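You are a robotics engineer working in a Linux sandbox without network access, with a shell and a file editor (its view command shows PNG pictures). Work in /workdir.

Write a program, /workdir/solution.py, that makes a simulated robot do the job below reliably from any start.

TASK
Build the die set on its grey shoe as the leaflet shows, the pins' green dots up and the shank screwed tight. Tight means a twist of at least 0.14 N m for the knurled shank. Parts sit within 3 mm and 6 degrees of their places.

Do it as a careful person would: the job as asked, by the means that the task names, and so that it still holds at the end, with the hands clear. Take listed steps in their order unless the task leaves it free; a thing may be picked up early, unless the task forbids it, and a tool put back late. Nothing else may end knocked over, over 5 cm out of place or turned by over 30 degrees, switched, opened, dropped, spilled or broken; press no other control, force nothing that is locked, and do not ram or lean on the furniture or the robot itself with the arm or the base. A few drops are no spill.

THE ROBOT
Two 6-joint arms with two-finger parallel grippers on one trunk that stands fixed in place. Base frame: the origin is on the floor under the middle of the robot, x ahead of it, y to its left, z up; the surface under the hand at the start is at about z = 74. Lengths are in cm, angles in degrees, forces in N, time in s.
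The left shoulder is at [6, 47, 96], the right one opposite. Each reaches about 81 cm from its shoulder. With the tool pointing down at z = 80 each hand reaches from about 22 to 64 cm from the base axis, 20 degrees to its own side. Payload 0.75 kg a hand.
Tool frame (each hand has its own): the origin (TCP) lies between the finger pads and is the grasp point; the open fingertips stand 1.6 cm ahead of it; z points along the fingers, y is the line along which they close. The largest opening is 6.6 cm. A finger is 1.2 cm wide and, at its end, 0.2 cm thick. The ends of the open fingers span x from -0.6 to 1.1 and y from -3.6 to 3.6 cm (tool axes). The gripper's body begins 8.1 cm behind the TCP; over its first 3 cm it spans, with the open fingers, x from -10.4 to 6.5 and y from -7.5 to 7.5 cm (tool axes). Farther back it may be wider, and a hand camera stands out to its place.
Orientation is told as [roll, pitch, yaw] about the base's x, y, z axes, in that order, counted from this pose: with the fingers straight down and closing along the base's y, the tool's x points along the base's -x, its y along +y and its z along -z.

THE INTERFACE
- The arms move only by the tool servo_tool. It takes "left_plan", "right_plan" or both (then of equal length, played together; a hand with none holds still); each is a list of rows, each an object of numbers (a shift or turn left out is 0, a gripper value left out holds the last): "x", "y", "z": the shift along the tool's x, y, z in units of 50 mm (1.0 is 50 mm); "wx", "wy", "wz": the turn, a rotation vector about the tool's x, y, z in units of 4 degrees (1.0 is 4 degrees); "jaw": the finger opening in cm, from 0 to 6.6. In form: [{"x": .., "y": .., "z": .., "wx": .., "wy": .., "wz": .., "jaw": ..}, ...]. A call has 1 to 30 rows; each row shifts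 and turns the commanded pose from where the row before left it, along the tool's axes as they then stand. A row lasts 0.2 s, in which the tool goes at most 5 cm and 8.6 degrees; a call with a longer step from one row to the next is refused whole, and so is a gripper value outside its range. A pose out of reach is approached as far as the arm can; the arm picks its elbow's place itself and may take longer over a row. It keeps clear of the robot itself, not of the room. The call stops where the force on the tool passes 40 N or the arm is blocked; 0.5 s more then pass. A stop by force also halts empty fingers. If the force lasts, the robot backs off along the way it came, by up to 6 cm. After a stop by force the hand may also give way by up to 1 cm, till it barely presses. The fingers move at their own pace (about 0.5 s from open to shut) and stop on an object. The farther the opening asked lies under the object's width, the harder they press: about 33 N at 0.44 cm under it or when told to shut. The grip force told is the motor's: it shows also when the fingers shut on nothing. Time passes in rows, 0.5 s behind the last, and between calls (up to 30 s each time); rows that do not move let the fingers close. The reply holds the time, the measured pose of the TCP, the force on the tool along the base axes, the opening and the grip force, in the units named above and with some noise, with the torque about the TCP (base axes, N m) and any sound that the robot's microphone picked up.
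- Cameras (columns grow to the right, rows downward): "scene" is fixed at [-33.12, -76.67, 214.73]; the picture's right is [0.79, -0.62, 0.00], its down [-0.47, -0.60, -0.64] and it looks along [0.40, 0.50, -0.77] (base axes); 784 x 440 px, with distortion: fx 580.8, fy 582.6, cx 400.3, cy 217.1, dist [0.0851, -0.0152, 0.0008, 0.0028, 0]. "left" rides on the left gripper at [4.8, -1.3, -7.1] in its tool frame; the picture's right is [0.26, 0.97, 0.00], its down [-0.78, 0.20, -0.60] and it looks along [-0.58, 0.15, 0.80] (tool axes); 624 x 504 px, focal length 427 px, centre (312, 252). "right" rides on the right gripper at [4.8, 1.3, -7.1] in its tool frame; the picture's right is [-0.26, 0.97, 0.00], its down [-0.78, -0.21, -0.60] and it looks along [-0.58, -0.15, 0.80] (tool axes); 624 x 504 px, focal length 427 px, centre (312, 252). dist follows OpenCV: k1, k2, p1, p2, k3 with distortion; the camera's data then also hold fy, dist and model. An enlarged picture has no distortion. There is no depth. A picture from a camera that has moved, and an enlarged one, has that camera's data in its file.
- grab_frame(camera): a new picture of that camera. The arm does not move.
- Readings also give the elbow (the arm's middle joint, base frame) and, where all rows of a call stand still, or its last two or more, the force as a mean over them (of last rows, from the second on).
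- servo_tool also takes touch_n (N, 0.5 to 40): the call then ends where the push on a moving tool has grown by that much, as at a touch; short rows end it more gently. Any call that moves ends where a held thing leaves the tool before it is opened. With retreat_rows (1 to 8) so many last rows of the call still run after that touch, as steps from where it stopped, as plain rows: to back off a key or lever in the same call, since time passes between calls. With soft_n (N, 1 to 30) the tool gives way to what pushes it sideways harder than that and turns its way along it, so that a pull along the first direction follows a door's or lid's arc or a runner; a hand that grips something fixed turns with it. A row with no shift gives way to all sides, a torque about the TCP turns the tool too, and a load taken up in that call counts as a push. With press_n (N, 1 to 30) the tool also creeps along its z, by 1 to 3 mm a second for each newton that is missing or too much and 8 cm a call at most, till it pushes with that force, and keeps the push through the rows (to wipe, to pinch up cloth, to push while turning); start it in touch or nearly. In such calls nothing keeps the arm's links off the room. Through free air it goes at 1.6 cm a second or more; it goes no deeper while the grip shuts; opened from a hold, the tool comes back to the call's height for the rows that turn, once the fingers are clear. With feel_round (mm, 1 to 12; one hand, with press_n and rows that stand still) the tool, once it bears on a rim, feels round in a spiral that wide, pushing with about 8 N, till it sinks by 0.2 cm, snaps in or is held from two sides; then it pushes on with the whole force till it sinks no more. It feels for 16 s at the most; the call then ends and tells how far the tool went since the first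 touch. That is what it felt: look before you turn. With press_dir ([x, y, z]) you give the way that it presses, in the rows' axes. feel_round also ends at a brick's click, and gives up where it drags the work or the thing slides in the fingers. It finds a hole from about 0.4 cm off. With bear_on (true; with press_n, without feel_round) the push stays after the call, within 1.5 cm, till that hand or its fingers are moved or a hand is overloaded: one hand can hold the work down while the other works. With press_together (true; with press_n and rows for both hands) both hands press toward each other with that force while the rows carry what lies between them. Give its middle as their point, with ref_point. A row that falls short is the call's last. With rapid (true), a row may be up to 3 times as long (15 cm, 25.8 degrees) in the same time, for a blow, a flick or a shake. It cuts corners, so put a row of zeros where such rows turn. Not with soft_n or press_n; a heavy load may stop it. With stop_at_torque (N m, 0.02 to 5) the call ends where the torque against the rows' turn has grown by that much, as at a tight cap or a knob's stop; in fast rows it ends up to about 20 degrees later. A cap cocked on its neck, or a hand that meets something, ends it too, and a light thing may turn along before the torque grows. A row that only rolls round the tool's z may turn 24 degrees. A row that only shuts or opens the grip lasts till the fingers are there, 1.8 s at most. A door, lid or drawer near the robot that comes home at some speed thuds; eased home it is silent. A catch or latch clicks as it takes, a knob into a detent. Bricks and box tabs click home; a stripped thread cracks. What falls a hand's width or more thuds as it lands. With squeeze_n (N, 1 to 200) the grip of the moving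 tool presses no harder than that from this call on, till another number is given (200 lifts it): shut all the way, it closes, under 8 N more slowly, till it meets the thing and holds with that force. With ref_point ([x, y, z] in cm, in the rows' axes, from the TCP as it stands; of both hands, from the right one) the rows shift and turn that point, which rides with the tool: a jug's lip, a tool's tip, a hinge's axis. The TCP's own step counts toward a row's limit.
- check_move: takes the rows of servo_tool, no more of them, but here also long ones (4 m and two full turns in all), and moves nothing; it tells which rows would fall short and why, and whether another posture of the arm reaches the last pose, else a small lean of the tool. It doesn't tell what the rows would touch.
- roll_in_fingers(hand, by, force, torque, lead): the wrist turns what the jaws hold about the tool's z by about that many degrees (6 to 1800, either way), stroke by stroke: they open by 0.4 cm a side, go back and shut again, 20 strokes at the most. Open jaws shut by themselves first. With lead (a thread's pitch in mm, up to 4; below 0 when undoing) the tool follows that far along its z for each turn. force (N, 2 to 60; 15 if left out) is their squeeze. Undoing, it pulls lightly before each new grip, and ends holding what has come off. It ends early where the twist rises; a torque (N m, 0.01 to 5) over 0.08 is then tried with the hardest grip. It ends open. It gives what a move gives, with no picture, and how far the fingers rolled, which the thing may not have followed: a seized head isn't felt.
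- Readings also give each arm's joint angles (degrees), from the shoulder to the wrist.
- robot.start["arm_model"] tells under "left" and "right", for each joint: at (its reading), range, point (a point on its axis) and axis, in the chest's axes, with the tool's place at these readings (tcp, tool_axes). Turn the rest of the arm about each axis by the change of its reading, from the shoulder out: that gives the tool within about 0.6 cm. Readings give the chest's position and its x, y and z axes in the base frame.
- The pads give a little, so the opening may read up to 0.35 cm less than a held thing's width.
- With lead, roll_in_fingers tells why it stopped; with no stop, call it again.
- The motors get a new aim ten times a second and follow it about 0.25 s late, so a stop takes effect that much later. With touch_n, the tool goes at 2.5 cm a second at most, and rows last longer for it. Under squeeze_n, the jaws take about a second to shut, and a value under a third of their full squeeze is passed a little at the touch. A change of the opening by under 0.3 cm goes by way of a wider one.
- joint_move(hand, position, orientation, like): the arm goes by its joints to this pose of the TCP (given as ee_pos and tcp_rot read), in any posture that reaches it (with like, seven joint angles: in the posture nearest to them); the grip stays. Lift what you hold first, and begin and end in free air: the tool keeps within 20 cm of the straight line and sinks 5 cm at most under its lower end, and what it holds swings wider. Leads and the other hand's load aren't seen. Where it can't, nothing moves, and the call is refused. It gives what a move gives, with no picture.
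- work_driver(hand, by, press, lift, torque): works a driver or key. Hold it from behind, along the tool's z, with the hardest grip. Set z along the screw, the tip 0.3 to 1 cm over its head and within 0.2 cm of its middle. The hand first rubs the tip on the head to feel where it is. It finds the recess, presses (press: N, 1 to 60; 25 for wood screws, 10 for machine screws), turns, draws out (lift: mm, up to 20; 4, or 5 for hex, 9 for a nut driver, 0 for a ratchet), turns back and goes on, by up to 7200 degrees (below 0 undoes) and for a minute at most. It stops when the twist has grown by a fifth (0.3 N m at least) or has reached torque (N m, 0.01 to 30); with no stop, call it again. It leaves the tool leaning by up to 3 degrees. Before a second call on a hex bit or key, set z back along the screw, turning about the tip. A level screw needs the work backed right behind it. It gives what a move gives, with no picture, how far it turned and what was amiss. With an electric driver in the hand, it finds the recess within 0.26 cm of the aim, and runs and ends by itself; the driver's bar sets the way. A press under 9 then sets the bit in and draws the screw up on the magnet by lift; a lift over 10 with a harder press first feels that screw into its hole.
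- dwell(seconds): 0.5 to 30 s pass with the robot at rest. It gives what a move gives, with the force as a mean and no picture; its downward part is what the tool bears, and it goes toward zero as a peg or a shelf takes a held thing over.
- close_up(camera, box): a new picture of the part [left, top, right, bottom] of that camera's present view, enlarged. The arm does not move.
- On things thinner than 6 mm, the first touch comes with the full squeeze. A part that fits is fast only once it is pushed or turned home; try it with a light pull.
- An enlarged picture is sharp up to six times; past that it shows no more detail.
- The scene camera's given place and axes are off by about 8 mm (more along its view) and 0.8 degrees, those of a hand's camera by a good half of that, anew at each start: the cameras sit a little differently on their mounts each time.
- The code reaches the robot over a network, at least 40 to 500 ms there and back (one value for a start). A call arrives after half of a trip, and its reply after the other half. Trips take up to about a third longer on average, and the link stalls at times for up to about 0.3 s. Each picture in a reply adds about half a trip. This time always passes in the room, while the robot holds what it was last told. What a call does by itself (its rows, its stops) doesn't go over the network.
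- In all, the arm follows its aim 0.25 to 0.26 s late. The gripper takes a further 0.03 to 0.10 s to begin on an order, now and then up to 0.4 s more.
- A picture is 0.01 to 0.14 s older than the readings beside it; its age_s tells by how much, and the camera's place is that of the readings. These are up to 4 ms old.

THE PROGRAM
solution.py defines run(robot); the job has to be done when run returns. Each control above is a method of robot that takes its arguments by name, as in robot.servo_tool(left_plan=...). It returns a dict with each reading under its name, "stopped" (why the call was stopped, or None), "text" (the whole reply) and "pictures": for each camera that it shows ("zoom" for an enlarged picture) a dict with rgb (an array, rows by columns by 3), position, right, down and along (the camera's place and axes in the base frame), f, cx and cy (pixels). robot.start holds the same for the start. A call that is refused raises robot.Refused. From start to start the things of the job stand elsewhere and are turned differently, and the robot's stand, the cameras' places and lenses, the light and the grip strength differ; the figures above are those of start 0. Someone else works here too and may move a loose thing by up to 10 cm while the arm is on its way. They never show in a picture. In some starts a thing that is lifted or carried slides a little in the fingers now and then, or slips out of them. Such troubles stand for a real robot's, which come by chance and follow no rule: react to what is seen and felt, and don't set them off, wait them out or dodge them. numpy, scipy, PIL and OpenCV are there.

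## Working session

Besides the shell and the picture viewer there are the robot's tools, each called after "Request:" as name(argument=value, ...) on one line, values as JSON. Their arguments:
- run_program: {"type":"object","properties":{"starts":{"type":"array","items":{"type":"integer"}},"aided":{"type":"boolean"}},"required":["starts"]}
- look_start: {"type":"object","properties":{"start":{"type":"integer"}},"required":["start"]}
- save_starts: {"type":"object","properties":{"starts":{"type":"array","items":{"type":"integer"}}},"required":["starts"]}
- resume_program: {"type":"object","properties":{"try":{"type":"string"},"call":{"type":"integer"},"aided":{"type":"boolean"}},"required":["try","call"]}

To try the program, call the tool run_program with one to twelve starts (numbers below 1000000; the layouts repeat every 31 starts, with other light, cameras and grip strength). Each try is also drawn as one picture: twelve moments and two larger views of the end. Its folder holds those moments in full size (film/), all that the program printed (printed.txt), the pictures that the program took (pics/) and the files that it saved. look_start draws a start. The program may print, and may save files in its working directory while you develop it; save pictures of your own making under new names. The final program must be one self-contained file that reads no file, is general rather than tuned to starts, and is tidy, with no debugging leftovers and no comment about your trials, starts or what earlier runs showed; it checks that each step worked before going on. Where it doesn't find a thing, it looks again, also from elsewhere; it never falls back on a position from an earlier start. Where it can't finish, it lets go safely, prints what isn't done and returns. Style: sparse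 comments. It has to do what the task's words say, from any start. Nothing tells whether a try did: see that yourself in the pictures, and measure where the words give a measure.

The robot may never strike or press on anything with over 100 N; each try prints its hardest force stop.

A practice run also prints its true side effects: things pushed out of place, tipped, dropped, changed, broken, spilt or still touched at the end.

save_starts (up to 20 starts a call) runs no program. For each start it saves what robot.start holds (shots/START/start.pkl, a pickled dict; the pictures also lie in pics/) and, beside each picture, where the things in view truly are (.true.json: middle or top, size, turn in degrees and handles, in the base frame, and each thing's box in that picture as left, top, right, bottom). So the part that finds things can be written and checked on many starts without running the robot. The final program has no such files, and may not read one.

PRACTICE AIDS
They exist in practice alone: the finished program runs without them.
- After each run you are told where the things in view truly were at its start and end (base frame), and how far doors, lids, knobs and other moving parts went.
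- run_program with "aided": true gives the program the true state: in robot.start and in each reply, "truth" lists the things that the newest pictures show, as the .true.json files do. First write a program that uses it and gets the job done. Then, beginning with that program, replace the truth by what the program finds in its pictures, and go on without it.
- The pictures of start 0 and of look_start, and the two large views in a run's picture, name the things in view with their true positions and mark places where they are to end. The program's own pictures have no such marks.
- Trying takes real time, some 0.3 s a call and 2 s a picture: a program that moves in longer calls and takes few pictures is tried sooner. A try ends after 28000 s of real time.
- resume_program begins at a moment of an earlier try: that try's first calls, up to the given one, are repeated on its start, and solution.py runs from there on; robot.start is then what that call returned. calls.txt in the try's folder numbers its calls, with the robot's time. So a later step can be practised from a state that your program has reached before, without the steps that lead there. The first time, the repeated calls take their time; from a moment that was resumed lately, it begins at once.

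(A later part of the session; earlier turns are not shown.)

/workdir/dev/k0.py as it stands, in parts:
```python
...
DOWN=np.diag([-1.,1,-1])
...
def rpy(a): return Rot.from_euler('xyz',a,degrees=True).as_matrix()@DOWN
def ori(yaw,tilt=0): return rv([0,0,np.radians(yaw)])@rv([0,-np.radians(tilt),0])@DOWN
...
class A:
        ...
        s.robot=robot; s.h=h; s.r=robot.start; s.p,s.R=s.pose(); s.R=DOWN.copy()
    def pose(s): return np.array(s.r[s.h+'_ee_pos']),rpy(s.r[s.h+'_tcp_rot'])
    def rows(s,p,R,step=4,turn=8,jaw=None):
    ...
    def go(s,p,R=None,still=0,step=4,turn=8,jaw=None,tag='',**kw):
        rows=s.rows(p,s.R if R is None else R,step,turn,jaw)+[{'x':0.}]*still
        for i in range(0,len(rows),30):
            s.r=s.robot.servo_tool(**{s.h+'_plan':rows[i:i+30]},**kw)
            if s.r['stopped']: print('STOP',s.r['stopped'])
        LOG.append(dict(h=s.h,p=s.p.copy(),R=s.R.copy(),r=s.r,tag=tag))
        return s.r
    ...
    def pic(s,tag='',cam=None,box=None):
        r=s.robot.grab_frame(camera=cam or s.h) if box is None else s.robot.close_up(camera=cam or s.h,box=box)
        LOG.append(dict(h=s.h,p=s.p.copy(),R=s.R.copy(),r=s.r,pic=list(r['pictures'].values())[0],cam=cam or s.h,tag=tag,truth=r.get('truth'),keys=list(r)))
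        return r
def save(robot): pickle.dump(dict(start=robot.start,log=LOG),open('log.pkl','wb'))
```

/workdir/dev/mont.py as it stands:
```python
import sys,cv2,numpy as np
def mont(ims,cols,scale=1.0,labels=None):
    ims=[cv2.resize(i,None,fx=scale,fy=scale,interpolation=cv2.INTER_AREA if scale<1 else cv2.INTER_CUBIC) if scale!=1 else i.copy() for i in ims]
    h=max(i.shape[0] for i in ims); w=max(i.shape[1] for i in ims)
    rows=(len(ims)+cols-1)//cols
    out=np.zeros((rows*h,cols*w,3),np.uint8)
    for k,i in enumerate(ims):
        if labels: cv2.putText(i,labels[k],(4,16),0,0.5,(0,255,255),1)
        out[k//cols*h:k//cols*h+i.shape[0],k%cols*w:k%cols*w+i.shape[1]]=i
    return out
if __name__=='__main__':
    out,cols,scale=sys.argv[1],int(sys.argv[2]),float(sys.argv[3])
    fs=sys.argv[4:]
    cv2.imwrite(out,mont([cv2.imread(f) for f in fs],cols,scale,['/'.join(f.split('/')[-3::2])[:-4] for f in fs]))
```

```bash
cd /workdir; cat >> dev/k0.py <<'E'
L1,L2,L3=30.594,30.0,19.97
SH={'left':np.array([6.,47,96]),'right':np.array([6.,-47,96])}
def Rz(a): return np.array([[np.cos(a),-np.sin(a),0],[np.sin(a),np.cos(a),0],[0,0,1]])
def Ry(a): return np.array([[np.cos(a),0,np.sin(a)],[0,1,0],[-np.sin(a),0,np.cos(a)]])
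def fk(h,q):
    B=Rz(q[0]); R=B@Ry(q[1]+q[2])@Rz(q[3])@Ry(q[4])@Rz(q[5])
    return SH[h]+L1*(B@Ry(q[1]))[:,2]+L2*(B@Ry(q[1]+q[2]))[:,2]+L3*R[:,2],R
def ik(h,p,R):
    w=np.array(p)-L3*R[:,2]-SH[h]; d=np.linalg.norm(w)
    c=(d*d-L1*L1-L2*L2)/(2*L1*L2)
    if abs(c)>1: return None
    e=np.arccos(c); az=np.arctan2(w[1],w[0])
    a2=np.arctan2(np.hypot(w[0],w[1]),w[2])-np.arctan2(L2*np.sin(e),L1+L2*c)
    M=(Rz(az)@Ry(a2+e)).T@R
    return np.array([az,a2,e,np.arctan2(M[1,2],M[0,2]),np.arccos(np.clip(M[2,2],-1,1)),np.arctan2(M[2,1],-M[2,0])])
def ok(h,p,R,emin=18):
    q=ik(h,p,R)
    if q is None: return False
    q=np.degrees(q)
    return q[1]<79.5 and emin<q[2]<160 and abs(q[3])<100 and 8<q[4]<123 and abs(q[5])<172
def mintilt(h,p,emin=18):
    az=np.degrees(np.arctan2(p[1]-SH[h][1],p[0]-SH[h][0]))
    for t in range(0,70):
        if ok(h,p,ori(az,t),emin): return t
    return 99
E
cat > dev/reach.py <<'E'
import json,sys; sys.path.insert(0,'dev')
from k0 import *
def things(s):
    out={}
    for ss in (s,s+31):
      for c in ('scene','left','right'):
        try: T=json.load(open(f'shots/{ss}/pics/000_{c}.true.json'))['things']
        except: continue
        for t in T: out.setdefault((t['name'],round(t['centre'][0]/3.01),round(t['centre'][1]/3.01)),t)
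    return list(out.values())
if __name__=='__main__':
  for s in range(31):
    T=things(s); sh=[t for t in T if t['name']=='die shoe'][0]['centre']
    o=f"{s:2d} shoe[" +' '.join(f"{mintilt('left',p)}/{mintilt('right',p)}" for p in ([sh[0]+1.8,sh[1]+5.5,84],[sh[0]+1.8,sh[1],84],[sh[0]+1.8,sh[1]-5.5,84]))+'] '
    for t in T:
        if t['name'] in('die shoe','leaflet','punch holder','spool carton'): continue
        p=[*t['centre'][:2],t['foot_top_z'][1]]
        l,r=mintilt('left',p),mintilt('right',p)
        if l>0: o+=f"{t['name'].split()[1]} {l}/{r}, "
    print(o)
E
python3 dev/reach.py
```

```text
 0 shoe[0/51 0/34 0/20] button 4/0, post 40/0, plate 99/0, punch 32/3, shank 99/0, 
 1 shoe[0/51 0/34 0/20] spring 99/99, pin 10/99, button 4/0, post 38/0, plate 99/2, punch 33/0, shank 4/0, 
 2 shoe[0/40 0/25 0/12] pin 11/99, spring 11/0, post 19/0, plate 99/0, shank 99/0, 
 3 shoe[0/99 0/44 9/30] pin 60/20, bush 8/99, pin 20/50, button 13/0, post 47/0, plate 99/0, punch 99/0, shank 31/0, 
 4 shoe[0/51 0/34 0/20] pin 19/99, spring 12/99, button 16/0, post 99/0, plate 99/2, punch 45/0, 
 5 shoe[0/99 0/39 0/24] post 23/0, plate 38/10, shank 99/0, pin 6/99, 
 6 shoe[0/40 0/25 0/12] post 20/0, plate 45/0, 
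 7 shoe[0/32 0/18 0/4] post 11/0, plate 19/9, punch 40/0, 
 8 shoe[0/51 0/34 0/20] bush 3/99, post 19/0, plate 22/0, punch 99/0, shank 99/0, 
 9 shoe[0/51 0/34 0/20] pin 1/99, button 20/0, post 99/0, plate 99/0, punch 7/57, shank 14/0, 
10 shoe[0/99 0/39 0/24] post 11/0, plate 99/10, punch 45/0, shank 9/0, 
11 shoe[0/99 0/39 0/24] pin 6/0, post 17/0, plate 99/0, 
12 shoe[0/99 0/39 0/24] spring 13/7, post 19/0, plate 99/0, shank 12/40, 
13 shoe[0/40 0/25 0/12] pin 22/4, spring 15/22, button 17/0, post 99/0, plate 99/9, 
14 shoe[0/99 0/44 9/30] pin 22/99, button 12/0, post 99/0, plate 99/0, punch 99/8, shank 21/11, 
15 shoe[0/99 0/39 0/24] pin 11/17, post 16/0, plate 99/0, 
16 shoe[0/99 0/39 0/24] post 11/0, punch 9/5, shank 28/0, 
17 shoe[0/32 0/18 0/4] button 3/0, post 41/0, plate 25/0, punch 26/0, shank 99/0, 
18 shoe[0/99 0/39 0/24] post 31/0, plate 99/1, shank 27/0, 
19 shoe[0/51 0/34 0/20] spring 14/99, button 11/0, post 47/0, plate 99/0, punch 99/0, 
20 shoe[0/99 0/39 0/24] post 20/0, plate 99/0, shank 6/41, 
21 shoe[0/40 0/25 0/12] plate 99/0, punch 99/0, shank 24/0, 
22 shoe[0/51 0/34 0/20] pin 17/12, pin 6/99, button 9/0, post 38/0, plate 99/0, 
23 shoe[0/51 0/34 0/20] pin 5/0, pin 29/40, post 35/0, plate 99/0, shank 14/0, 
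24 shoe[0/99 0/39 0/24] spring 28/0, button 4/0, post 33/0, punch 2/11, shank 99/14, 
25 shoe[0/99 0/39 0/24] pin 8/39, post 13/0, plate 44/0, punch 42/29, 
26 shoe[0/51 0/34 0/20] spring 32/17, button 17/0, post 56/0, plate 99/0, punch 26/0, shank 8/41, 
27 shoe[0/51 0/34 0/20] button 11/0, post 49/0, plate 99/0, shank 99/0, 
28 shoe[0/51 0/34 0/20] pin 10/99, pin 5/99, button 9/0, post 47/0, plate 99/3, punch 5/2, 
29 shoe[0/99 0/39 0/24] spring 4/46, post 5/0, plate 20/1, shank 99/0, 
30 shoe[0/99 0/39 0/24] button 13/0, post 37/0, punch 99/0, shank 6/43, 
```

```bash
cd /workdir; cat dev/k0.py > solution.py; cat >> solution.py <<'E'
def run(robot):
    t=time.time(); rng=np.random.default_rng(1)
    T=robot.start['truth']
    arms={h:A(robot,h) for h in ('left','right')}
    park={'left':[28,52,108],'right':[28,-50,108]}
    for h,a in arms.items():
        a.go([*a.p[:2],108]); a.go(park[h],DOWN,still=2)
    a.pic('scene',cam='scene')
    p=robot.start['pictures']['scene']
    def zoom(a,X,w,tag):
        d=np.array(X)-p['position']; z=d@p['along']; u,v=p['cx']+p['f']*d@p['right']/z,p['cy']+p['f']*d@p['down']/z
        k=max(w*p['f']/z,37); 
        if 20<u<764 and 20<v<420: a.pic(tag,cam='scene',box=[int(max(0,u-k*1.77)),int(max(0,v-k)),int(min(784,u+k*1.77)),int(min(440,v+k))])
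    T=robot.grab_frame(camera='scene')['truth']
    sh=np.array([x for x in T if x['name']=='die shoe'][0]['centre'])
    for h,a in arms.items():
        for x,y in ([(26,42),(42,38),(42,14),(26,16)] if h=='left' else [(26,-24),(42,-22),(36,-6),(24,-2)]):
            R=ori(-15 if h=='left' else 15,-15)
            if not ok(h,[x,y,104],R): R=ori(-15 if h=='left' else 15,0)
            a.go([x,y,104],R,still=2); a.pic('survey')
        for j in (6.6,5,3.5,2,0):
            a.go(a.p,jaw=j,still=4); a.pic('jaw')
            if j in (6.6,0): zoom(a,a.p+[0,0,7],12,'grip')
        a.go(a.p,jaw=6.6,still=3)
        n=0
        while n<14:
            P=sh+[rng.uniform(-10,3),rng.uniform(-16,8) if h=='right' else rng.uniform(-6,10),rng.uniform(13,22)]
            az=np.degrees(np.arctan2(P[1]-SH[h][1],P[0]-6))
            R=ori(az+rng.uniform(-60,60),rng.uniform(-5,30))
            c=P+R@[4.8,0,-7.1]; d=(sh-c)/np.linalg.norm(sh-c)
            if not ok(h,P,R) or d@R@[-.3,0,.95]<.95: continue
            n+=1; a.go(P,R,still=2); a.pic('shoe')
        for x in T:
            if x['name'] in ('leaflet','spool carton'): continue
            c=np.array([*x['centre'][:2],x['foot_top_z'][1]])
            tl=mintilt(h,c)
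            if tl>28: continue
            az=np.degrees(np.arctan2(c[1]-SH[h][1],c[0]-6)); R=ori(az,tl+3 if tl else 0)
            P=c-R[:,2]*(86-c[2])/-R[2,2]
            a.go([*a.p[:2],max(a.p[2],91)]); a.go([*P[:2],91],R); a.go(P,R,still=2); a.pic(x['name'])
        a.go([*a.p[:2],100]); a.go(park[h],DOWN)
    print(time.time()-t)
    save(robot)
E
```

```text
(no output)
```

Request:
run_program(starts=[1,12,27,9], aided=true)

```text
start 1: the program crashed; ended at 9 s after 6 calls; force stops 0; side effects: none; picture: runs/007_start1/film.png
truly, at the start (base frame, cm): passed pin middle [38.3, 27.9, 77.6], turned 21.0 degrees; die spring middle [62.4, 0.7, 75.1], turned -138.0 degrees; guide bush middle [32.1, 32.0, 75.0], turned -114.0 degrees; passed pin middle [63.4, 20.8, 77.6], turned -78.0 degrees; die spring middle [30.3, 18.8, 75.1], turned -122.0 degrees; guide bush middle [45.0, 26.2, 75.0], turned -61.0 degrees; die button middle [36.1, -6.0, 78.1], turned -90.0 degrees; stop post middle [36.1, -18.0, 78.6], turned -90.0 degrees; top plate middle [54.4, -11.6, 75.1], turned -144.0 degrees; round punch middle [42.5, -13.1, 76.4], turned -72.0 degrees; knurled shank middle [28.9, -9.7, 76.4], turned 124.0 degrees; punch holder middle [36.1, -12.0, 76.0], turned -90.0 degrees; die shoe middle [45.1, 10.5, 75.2], turned -90.0 degrees
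truly, at the end (base frame, cm): passed pin middle [38.3, 27.9, 77.6], turned 21.0 degrees; die spring middle [62.4, 0.7, 75.1], turned -138.0 degrees; guide bush middle [32.1, 32.0, 75.0], turned -114.0 degrees; passed pin middle [63.4, 20.8, 77.6], turned -78.0 degrees; die spring middle [30.3, 18.8, 75.1], turned -122.0 degrees; guide bush middle [45.0, 26.2, 75.0], turned -61.0 degrees; die button middle [36.1, -6.0, 78.1], turned -90.0 degrees; top plate middle [54.4, -11.6, 75.1], turned -144.0 degrees; spool carton middle [35.6, -50.5, 75.6], turned -87.0 degrees; card box left inner wall middle [41.6, -62.6, 74.1], turned to 0.0 degrees (shut 90.0, open 0.0); card box left front ear middle [31.9, -70.0, 74.1], turned to 0.0 degrees (shut 90.0, open 0.0); card box left wall top middle [41.6, -66.0, 74.1], turned to 0.0 degrees (shut 90.0, open 0.0); card box left outer wall middle [41.6, -69.5, 74.1], turned to 0.0 degrees (shut 90.0, open 0.0)
truly, parts that move: card box left inner wall turns from 90 (shut) to 0 (open) degrees: 0 at the start, 0 to 0 on the way, 0 at the end; card box left front ear turns from 90 (shut) to 0 (open) degrees: 0 at the start, 0 to 0 on the way, 0 at the end; card box left wall top turns from 90 (shut) to 0 (open) degrees: 0 at the start, 0 to 0 on the way, 0 at the end; card box left outer wall turns from 90 (shut) to 0 (open) degrees: 0 at the start, 0 to 0 on the way, 0 at the end
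Traceback (most recent call last):
  File "solution.py", line 76, in run
    sh=np.array([x for x in T if x['name']=='die shoe'][0]['centre'])
                ~~~~~~~~~~~~~~~~~~~~~~~~~~~~~~~~~~~~~~~^^^
IndexError: list index out of range

start 12: the program crashed; ended at 9 s after 6 calls; force stops 0; side effects: none; picture: runs/007_start12/film.png
truly, at the start (base frame, cm): passed pin middle [43.6, 31.2, 77.6], turned -21.0 degrees; die spring middle [47.8, -1.3, 75.1], turned 61.0 degrees; guide bush middle [49.5, 35.7, 75.0], turned 135.0 degrees; passed pin middle [52.6, 14.4, 77.6], turned 75.0 degrees; die spring middle [29.7, 32.1, 75.1], turned 74.0 degrees; guide bush middle [30.0, 18.4, 75.0], turned -121.0 degrees; die button middle [28.7, -2.8, 78.1], turned -88.0 degrees; stop post middle [29.1, -14.8, 78.6], turned -88.0 degrees; top plate middle [43.0, -18.2, 75.1], turned 48.0 degrees; round punch middle [23.9, 5.0, 76.4], turned 50.0 degrees; knurled shank middle [54.6, 5.9, 76.4], turned 122.0 degrees; punch holder middle [28.9, -8.8, 76.0], turned -88.0 degrees; die shoe middle [40.1, 15.5, 75.2], turned -90.0 degrees
truly, at the end (base frame, cm): passed pin middle [43.6, 31.2, 77.6], turned -21.0 degrees; die spring middle [47.8, -1.3, 75.1], turned 61.0 degrees; guide bush middle [49.5, 35.7, 75.0], turned 135.0 degrees; passed pin middle [52.6, 14.4, 77.6], turned 75.0 degrees; die spring middle [29.7, 32.1, 75.1], turned 74.0 degrees; guide bush middle [30.0, 18.4, 75.0], turned -121.0 degrees; die button middle [28.7, -2.8, 78.1], turned -88.0 degrees; stop post middle [29.1, -14.8, 78.6], turned -88.0 degrees; top plate middle [43.0, -18.2, 75.1], turned 48.0 degrees; round punch middle [23.9, 5.0, 76.4], turned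 50.0 degrees; knurled shank middle [54.6, 5.9, 76.4], turned 122.0 degrees; spool carton middle [30.6, -45.5, 75.6], turned -87.0 degrees; card box left inner wall middle [36.6, -57.6, 74.1], turned to 0.0 degrees (shut 90.0, open 0.0); card box left wall top middle [36.6, -61.0, 74.1], turned to 0.0 degrees (shut 90.0, open 0.0); card box left front ear middle [26.9, -65.0, 74.1], turned to 0.0 degrees (shut 90.0, open 0.0); card box left outer wall middle [36.6, -64.5, 74.1], turned to 0.0 degrees (shut 90.0, open 0.0)
truly, parts that move: card box left inner wall turns from 90 (shut) to 0 (open) degrees: 0 at the start, 0 to 0 on the way, 0 at the end; card box left wall top turns from 90 (shut) to 0 (open) degrees: 0 at the start, 0 to 0 on the way, 0 at the end; card box left outer wall turns from 90 (shut) to 0 (open) degrees: 0 at the start, 0 to 0 on the way, 0 at the end; card box left back ear turns from 90 (shut) to 0 (open) degrees: 0 at the start, 0 to 0 on the way, 0 at the end; card box left front ear turns from 90 (shut) to 0 (open) degrees: 0 at the start, 0 to 0 on the way, 0 at the end
Traceback (most recent call last):
  File "solution.py", line 76, in run
    sh=np.array([x for x in T if x['name']=='die shoe'][0]['centre'])
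                ~~~~~~~~~~~~~~~~~~~~~~~~~~~~~~~~~~~~~~~^^^
IndexError: list index out of range

start 27: the program crashed; ended at 9 s after 6 calls; force stops 0; side effects: none; picture: runs/007_start27/film.png
truly, at the start (base frame, cm): passed pin middle [36.3, 11.8, 77.6], turned 173.0 degrees; die spring middle [48.6, 27.0, 75.1], turned -167.0 degrees; guide bush middle [37.0, 34.4, 75.0], turned -139.0 degrees; passed pin middle [54.4, 25.6, 77.6], turned 122.0 degrees; die spring middle [30.9, 19.1, 75.1], turned 127.0 degrees; guide bush middle [43.9, 47.5, 75.0], turned -13.0 degrees; die button middle [38.1, -7.9, 78.1], turned -94.0 degrees; stop post middle [37.3, -19.9, 78.6], turned -94.0 degrees; top plate middle [56.6, -22.4, 75.1], turned -73.0 degrees; round punch middle [29.0, -2.4, 76.4], turned 1.0 degrees; knurled shank middle [38.9, -32.3, 76.4], turned -116.0 degrees; punch holder middle [37.7, -13.9, 76.0], turned -94.0 degrees; die shoe middle [45.1, 10.5, 75.2], turned -90.0 degrees; leaflet middle [69.3, 9.3, 87.3], turned -87.0 degrees
truly, at the end (base frame, cm): passed pin middle [36.3, 11.8, 77.6], turned 173.0 degrees; die spring middle [48.6, 27.0, 75.1], turned -167.0 degrees; guide bush middle [37.0, 34.4, 75.0], turned -139.0 degrees; passed pin middle [54.4, 25.6, 77.6], turned 122.0 degrees; die spring middle [30.9, 19.1, 75.1], turned 127.0 degrees; guide bush middle [43.9, 47.5, 75.0], turned -13.0 degrees; die button middle [38.1, -7.9, 78.1], turned -94.0 degrees; stop post middle [37.3, -19.9, 78.6], turned -94.0 degrees; top plate middle [56.6, -22.4, 75.1], turned -73.0 degrees; round punch middle [29.0, -2.4, 76.4], turned 1.0 degrees; knurled shank middle [38.9, -32.3, 76.4], turned -116.0 degrees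; spool carton middle [35.6, -50.5, 75.6], turned -87.0 degrees; card box left inner wall middle [41.6, -62.6, 74.1], turned to 0.0 degrees (shut 90.0, open 0.0); card box left front ear middle [31.9, -70.0, 74.1], turned to 0.0 degrees (shut 90.0, open 0.0); card box left wall top middle [41.6, -66.0, 74.1], turned to 0.0 degrees (shut 90.0, open 0.0); card box left outer wall middle [41.6, -69.5, 74.1], turned to 0.0 degrees (shut 90.0, open 0.0)
truly, parts that move: card box left inner wall turns from 90 (shut) to 0 (open) degrees: 0 at the start, 0 to 0 on the way, 0 at the end; card box left front ear turns from 90 (shut) to 0 (open) degrees: 0 at the start, 0 to 0 on the way, 0 at the end; card box left wall top turns from 90 (shut) to 0 (open) degrees: 0 at the start, 0 to 0 on the way, 0 at the end; card box left outer wall turns from 90 (shut) to 0 (open) degrees: 0 at the start, 0 to 0 on the way, 0 at the end
Traceback (most recent call last):
  File "solution.py", line 76, in run
    sh=np.array([x for x in T if x['name']=='die shoe'][0]['centre'])
                ~~~~~~~~~~~~~~~~~~~~~~~~~~~~~~~~~~~~~~~^^^
IndexError: list index out of range

start 9: the program crashed; ended at 8 s after 6 calls; force stops 0; side effects: none; picture: runs/007_start9/film.png
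truly, at the start (base frame, cm): passed pin middle [60.6, 22.3, 77.6], turned -86.0 degrees; die spring middle [28.0, 23.1, 75.1], turned 74.0 degrees; guide bush middle [39.5, 40.6, 75.0], turned 24.0 degrees; passed pin middle [45.4, 36.3, 77.6], turned -13.0 degrees; guide bush middle [60.9, 28.4, 75.0], turned -55.0 degrees; die button middle [38.3, -11.0, 78.1], turned -63.0 degrees; stop post middle [43.8, -21.7, 78.6], turned -63.0 degrees; top plate middle [53.2, -11.6, 75.1], turned 88.0 degrees; round punch middle [55.0, 9.0, 76.4], turned 116.0 degrees; knurled shank middle [29.6, -13.1, 76.4], turned 83.0 degrees; die shoe middle [45.1, 10.5, 75.2], turned -90.0 degrees; punch holder middle [41.1, -16.4, 76.0], turned -63.0 degrees; leaflet middle [78.7, 9.5, 87.3], turned -89.0 degrees
truly, at the end (base frame, cm): passed pin middle [60.6, 22.3, 77.6], turned -86.0 degrees; die spring middle [28.0, 23.1, 75.1], turned 74.0 degrees; guide bush middle [39.5, 40.6, 75.0], turned 24.0 degrees; passed pin middle [45.4, 36.3, 77.6], turned -13.0 degrees; die spring middle [39.2, 24.2, 75.1], turned 67.0 degrees; guide bush middle [60.9, 28.4, 75.0], turned -55.0 degrees; die button middle [38.3, -11.0, 78.1], turned -63.0 degrees; stop post middle [43.8, -21.7, 78.6], turned -63.0 degrees; top plate middle [53.2, -11.6, 75.1], turned 88.0 degrees; round punch middle [55.0, 9.0, 76.4], turned 116.0 degrees; knurled shank middle [29.6, -13.1, 76.4], turned 83.0 degrees; spool carton middle [35.6, -50.5, 75.6], turned -87.0 degrees; card box left inner wall middle [41.6, -62.6, 74.1], turned to 0.0 degrees (shut 90.0, open 0.0); card box left front ear middle [31.9, -70.0, 74.1], turned to 0.0 degrees (shut 90.0, open 0.0); card box left wall top middle [41.6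, -66.0, 74.1], turned to 0.0 degrees (shut 90.0, open 0.0); card box left outer wall middle [41.6, -69.5, 74.1], turned to 0.0 degrees (shut 90.0, open 0.0)
truly, parts that move: card box left inner wall turns from 90 (shut) to 0 (open) degrees: 0 at the start, 0 to 0 on the way, 0 at the end; card box left front ear turns from 90 (shut) to 0 (open) degrees: 0 at the start, 0 to 0 on the way, 0 at the end; card box left wall top turns from 90 (shut) to 0 (open) degrees: 0 at the start, 0 to 0 on the way, 0 at the end; card box left outer wall turns from 90 (shut) to 0 (open) degrees: 0 at the start, 0 to 0 on the way, 0 at the end
Traceback (most recent call last):
  File "solution.py", line 76, in run
    sh=np.array([x for x in T if x['name']=='die shoe'][0]['centre'])
                ~~~~~~~~~~~~~~~~~~~~~~~~~~~~~~~~~~~~~~~^^^
IndexError: list index out of range
```

```bash
cd /workdir; sed -i "/T=robot.grab_frame(camera='scene')/d; s/park={'left':\[28,52,108\],'right':\[28,-50,108\]}/park={'left':[26,44,110],'right':[24,-32,110]}/" solution.py; rm -rf runs/007*
```

```text
(no output)
```

Request:
run_program(starts=[1,12,27,9], aided=true)

```text
start 1: the program ran to its end; ended at 206 s after 167 calls; force stops 0; side effects: none; picture: runs/008_start1/film.png
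truly, at the start (base frame, cm): passed pin middle [38.3, 27.9, 77.6], turned 21.0 degrees; die spring middle [62.4, 0.7, 75.1], turned -138.0 degrees; guide bush middle [32.1, 32.0, 75.0], turned -114.0 degrees; passed pin middle [63.4, 20.8, 77.6], turned -78.0 degrees; die spring middle [30.3, 18.8, 75.1], turned -122.0 degrees; guide bush middle [45.0, 26.2, 75.0], turned -61.0 degrees; die button middle [36.1, -6.0, 78.1], turned -90.0 degrees; stop post middle [36.1, -18.0, 78.6], turned -90.0 degrees; top plate middle [54.4, -11.6, 75.1], turned -144.0 degrees; round punch middle [42.5, -13.1, 76.4], turned -72.0 degrees; knurled shank middle [28.9, -9.7, 76.4], turned 124.0 degrees; punch holder middle [36.1, -12.0, 76.0], turned -90.0 degrees; die shoe middle [45.1, 10.5, 75.2], turned -90.0 degrees
truly, at the end (base frame, cm): passed pin middle [38.3, 27.9, 77.6], turned 21.0 degrees; die spring middle [62.4, 0.7, 75.1], turned -138.0 degrees; guide bush middle [32.1, 32.0, 75.0], turned -114.0 degrees; passed pin middle [63.4, 20.8, 77.6], turned -78.0 degrees; die spring middle [30.3, 18.8, 75.1], turned -122.0 degrees; guide bush middle [45.0, 26.2, 75.0], turned -61.0 degrees; die button middle [36.1, -6.0, 78.1], turned -90.0 degrees; stop post middle [36.1, -18.0, 78.6], turned -90.0 degrees; top plate middle [54.4, -11.6, 75.1], turned -144.0 degrees; round punch middle [42.5, -13.1, 76.4], turned -72.0 degrees; knurled shank middle [28.9, -9.7, 76.4], turned 124.0 degrees; punch holder middle [36.1, -12.0, 76.0], turned -90.0 degrees; spool carton middle [35.6, -50.5, 75.6], turned -87.0 degrees
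83.15571594238281

start 12: the program ran to its end; ended at 218 s after 179 calls; force stops 0; side effects: none; picture: runs/008_start12/film.png
truly, at the start (base frame, cm): passed pin middle [43.6, 31.2, 77.6], turned -21.0 degrees; die spring middle [47.8, -1.3, 75.1], turned 61.0 degrees; guide bush middle [49.5, 35.7, 75.0], turned 135.0 degrees; passed pin middle [52.6, 14.4, 77.6], turned 75.0 degrees; die spring middle [29.7, 32.1, 75.1], turned 74.0 degrees; guide bush middle [30.0, 18.4, 75.0], turned -121.0 degrees; die button middle [28.7, -2.8, 78.1], turned -88.0 degrees; stop post middle [29.1, -14.8, 78.6], turned -88.0 degrees; top plate middle [43.0, -18.2, 75.1], turned 48.0 degrees; round punch middle [23.9, 5.0, 76.4], turned 50.0 degrees; knurled shank middle [54.6, 5.9, 76.4], turned 122.0 degrees; punch holder middle [28.9, -8.8, 76.0], turned -88.0 degrees; die shoe middle [40.1, 15.5, 75.2], turned -90.0 degrees
truly, at the end (base frame, cm): passed pin middle [43.6, 31.2, 77.6], turned -21.0 degrees; die spring middle [47.8, -1.3, 75.1], turned 61.0 degrees; guide bush middle [49.5, 35.7, 75.0], turned 135.0 degrees; passed pin middle [52.6, 14.4, 77.6], turned 75.0 degrees; die spring middle [29.7, 32.1, 75.1], turned 74.0 degrees; guide bush middle [30.0, 18.4, 75.0], turned -121.0 degrees; die button middle [28.7, -2.8, 78.1], turned -88.0 degrees; stop post middle [29.1, -14.8, 78.6], turned -88.0 degrees; top plate middle [43.0, -18.2, 75.1], turned 48.0 degrees; round punch middle [23.9, 5.0, 76.4], turned 50.0 degrees; knurled shank middle [54.6, 5.9, 76.4], turned 122.0 degrees; spool carton middle [30.6, -45.5, 75.6], turned -87.0 degrees; punch holder middle [28.9, -8.8, 76.0], turned -88.0 degrees; card box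 left inner wall middle [36.6, -57.6, 74.1], turned to 0.0 degrees (shut 90.0, open 0.0); card box left wall top middle [36.6, -61.0, 74.1], turned to 0.0 degrees (shut 90.0, open 0.0)
truly, parts that move: card box left inner wall turns from 90 (shut) to 0 (open) degrees: 0 at the start, 0 to 0 on the way, 0 at the end; card box left wall top turns from 90 (shut) to 0 (open) degrees: 0 at the start, 0 to 0 on the way, 0 at the end; card box left front ear turns from 90 (shut) to 0 (open) degrees: 0 at the start, 0 to 0 on the way, 0 at the end
88.29603147506714

start 27: the program ran to its end; ended at 210 s after 173 calls; force stops 0; side effects: none; picture: runs/008_start27/film.png
truly, at the start (base frame, cm): passed pin middle [36.3, 11.8, 77.6], turned 173.0 degrees; die spring middle [48.6, 27.0, 75.1], turned -167.0 degrees; guide bush middle [37.0, 34.4, 75.0], turned -139.0 degrees; passed pin middle [54.4, 25.6, 77.6], turned 122.0 degrees; die spring middle [30.9, 19.1, 75.1], turned 127.0 degrees; guide bush middle [43.9, 47.5, 75.0], turned -13.0 degrees; die button middle [38.1, -7.9, 78.1], turned -94.0 degrees; stop post middle [37.3, -19.9, 78.6], turned -94.0 degrees; top plate middle [56.6, -22.4, 75.1], turned -73.0 degrees; round punch middle [29.0, -2.4, 76.4], turned 1.0 degrees; knurled shank middle [38.9, -32.3, 76.4], turned -116.0 degrees; punch holder middle [37.7, -13.9, 76.0], turned -94.0 degrees; die shoe middle [45.1, 10.5, 75.2], turned -90.0 degrees; leaflet middle [69.3, 9.3, 87.3], turned -87.0 degrees
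truly, at the end (base frame, cm): passed pin middle [36.3, 11.8, 77.6], turned 173.0 degrees; die spring middle [48.6, 27.0, 75.1], turned -167.0 degrees; guide bush middle [37.0, 34.4, 75.0], turned -139.0 degrees; passed pin middle [54.4, 25.6, 77.6], turned 122.0 degrees; die spring middle [30.9, 19.1, 75.1], turned 127.0 degrees; guide bush middle [43.9, 47.5, 75.0], turned -13.0 degrees; die button middle [38.1, -7.9, 78.1], turned -94.0 degrees; stop post middle [37.3, -19.9, 78.6], turned -94.0 degrees; top plate middle [56.6, -22.4, 75.1], turned -73.0 degrees; round punch middle [29.0, -2.4, 76.4], turned 1.0 degrees; knurled shank middle [38.9, -32.3, 76.4], turned -116.0 degrees; punch holder middle [37.7, -13.9, 76.0], turned -94.0 degrees; spool carton middle [35.6, -50.5, 75.6], turned -87.0 degrees
86.46488904953003

start 9: the program ran to its end; ended at 173 s after 163 calls; force stops 0; side effects: none; picture: runs/008_start9/film.png
truly, at the start (base frame, cm): passed pin middle [60.6, 22.3, 77.6], turned -86.0 degrees; die spring middle [28.0, 23.1, 75.1], turned 74.0 degrees; guide bush middle [39.5, 40.6, 75.0], turned 24.0 degrees; passed pin middle [45.4, 36.3, 77.6], turned -13.0 degrees; guide bush middle [60.9, 28.4, 75.0], turned -55.0 degrees; die button middle [38.3, -11.0, 78.1], turned -63.0 degrees; stop post middle [43.8, -21.7, 78.6], turned -63.0 degrees; top plate middle [53.2, -11.6, 75.1], turned 88.0 degrees; round punch middle [55.0, 9.0, 76.4], turned 116.0 degrees; knurled shank middle [29.6, -13.1, 76.4], turned 83.0 degrees; die shoe middle [45.1, 10.5, 75.2], turned -90.0 degrees; punch holder middle [41.1, -16.4, 76.0], turned -63.0 degrees; leaflet middle [78.7, 9.5, 87.3], turned -89.0 degrees
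truly, at the end (base frame, cm): passed pin middle [60.6, 22.3, 77.6], turned -86.0 degrees; die spring middle [28.0, 23.1, 75.1], turned 74.0 degrees; guide bush middle [39.5, 40.6, 75.0], turned 24.0 degrees; passed pin middle [45.4, 36.3, 77.6], turned -13.0 degrees; die spring middle [39.2, 24.2, 75.1], turned 67.0 degrees; guide bush middle [60.9, 28.4, 75.0], turned -55.0 degrees; die button middle [38.3, -11.0, 78.1], turned -63.0 degrees; stop post middle [43.8, -21.7, 78.6], turned -63.0 degrees; top plate middle [53.2, -11.6, 75.1], turned 88.0 degrees; round punch middle [55.0, 9.0, 76.4], turned 116.0 degrees; knurled shank middle [29.6, -13.1, 76.4], turned 83.0 degrees; spool carton middle [35.6, -50.5, 75.6], turned -87.0 degrees; punch holder middle [41.1, -16.4, 76.0], turned -63.0 degrees
truly, parts that move: card box left inner wall turns from 90 (shut) to 0 (open) degrees: 0 at the start, 0 to 0 on the way, 0 at the end
75.86612796783447
```

```bash
cd /workdir; df -h . | tail -1; du -sh runs/008_start1; cat > dev/t1.py <<'E'
import pickle,sys,cv2; sys.path.insert(0,'dev')
from mont import mont
D=pickle.load(open('runs/008_start12/log.pkl','rb'))
P=[l for l in D['log'] if 'pic' in l]
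seen={}
for l in P:
    if l['tag'] not in('scene','survey','jaw','grip','shoe'): seen.setdefault(l['tag'],l)
J=[l for l in P if l['tag']=='jaw']
ims=list(seen.values())+[J[3],J[4]]
cv2.imwrite('v/a.png',mont([l['pic']['rgb'][...,::-1] for l in ims],4,0.62,[l['tag']+l['h'] for l in ims]))
G=[]
for s in (1,12,27):
    D=pickle.load(open(f'runs/008_start{s}/log.pkl','rb'))
    G+=[l for l in D['log'] if l['tag']=='grip']
cv2.imwrite('v/b.png',mont([l['pic']['rgb'][...,::-1] for l in G],3,0.66,[l['h'] for l in G]))
E
python3 dev/t1.py
```

```text
/dev/vda        252G  1.9G   80G   3% /
95M	runs/008_start1
```

View /workdir/v/a.png

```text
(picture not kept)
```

View /workdir/v/b.png

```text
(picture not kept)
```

```bash
cd /workdir
cat > dev/t1.py <<'E'
import pickle,sys,cv2,numpy as np; sys.path.insert(0,'dev')
from mont import mont
D=pickle.load(open('runs/008_start12/log.pkl','rb'))
J=[l for l in D['log'] if l['tag']=='jaw']
ims=[]
for l in (J[0],J[2],J[5],J[7]):
    im=(255*(l['pic']['rgb'][...,::-1]/255.)**.5).astype(np.uint8).copy()
    for u in range(0,624,50): cv2.line(im,(u,0),(u,6),(0,0,255)); cv2.putText(im,str(u),(u,30),0,.35,(0,0,255))
    for v in range(0,504,50): cv2.line(im,(0,v),(6,v),(0,0,255)); cv2.putText(im,str(v),(8,v+4),0,.35,(0,0,255))
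    ims.append(im); print(l['r'][l['h']+'_gripper_width'])
cv2.imwrite('v/a.png',mont(ims,2,1))
from k0 import *
for h in ('left','right'):
    M=[];T=[]
    for l in D['log']:
        if 'pic' in l and l['cam']==h:
            p,R=np.array(l['r'][h+'_ee_pos']),rpy(l['r'][h+'_tcp_rot']); c=l['pic']
            M.append(R.T@np.array([c['right'],c['down'],c['along']]).T); T.append(R.T@(c['position']-p))
    print(h,np.round(np.mean(T,0),3),np.std(T,0),np.round(np.mean(M,0).T,4))
print(J[0]['keys'])
E
python3 dev/t1.py
```

```text
6.6
3.5
6.6
3.5
left [ 4.832 -1.325 -7.158] [0.03570712 0.02190169 0.02143769] [[ 0.257   0.9664  0.    ]
 [-0.7761  0.2064 -0.5959]
 [-0.5759  0.1531  0.803 ]]
right [ 4.795  1.25  -7.025] [0.03251018 0.0172653  0.01411103] [[-2.552e-01  9.669e-01 -9.000e-04]
 [-7.761e-01 -2.054e-01 -5.962e-01]
 [-5.766e-01 -1.515e-01  8.029e-01]]
['stopped', 'text', 'taken', 'truth', 'pictures']
```

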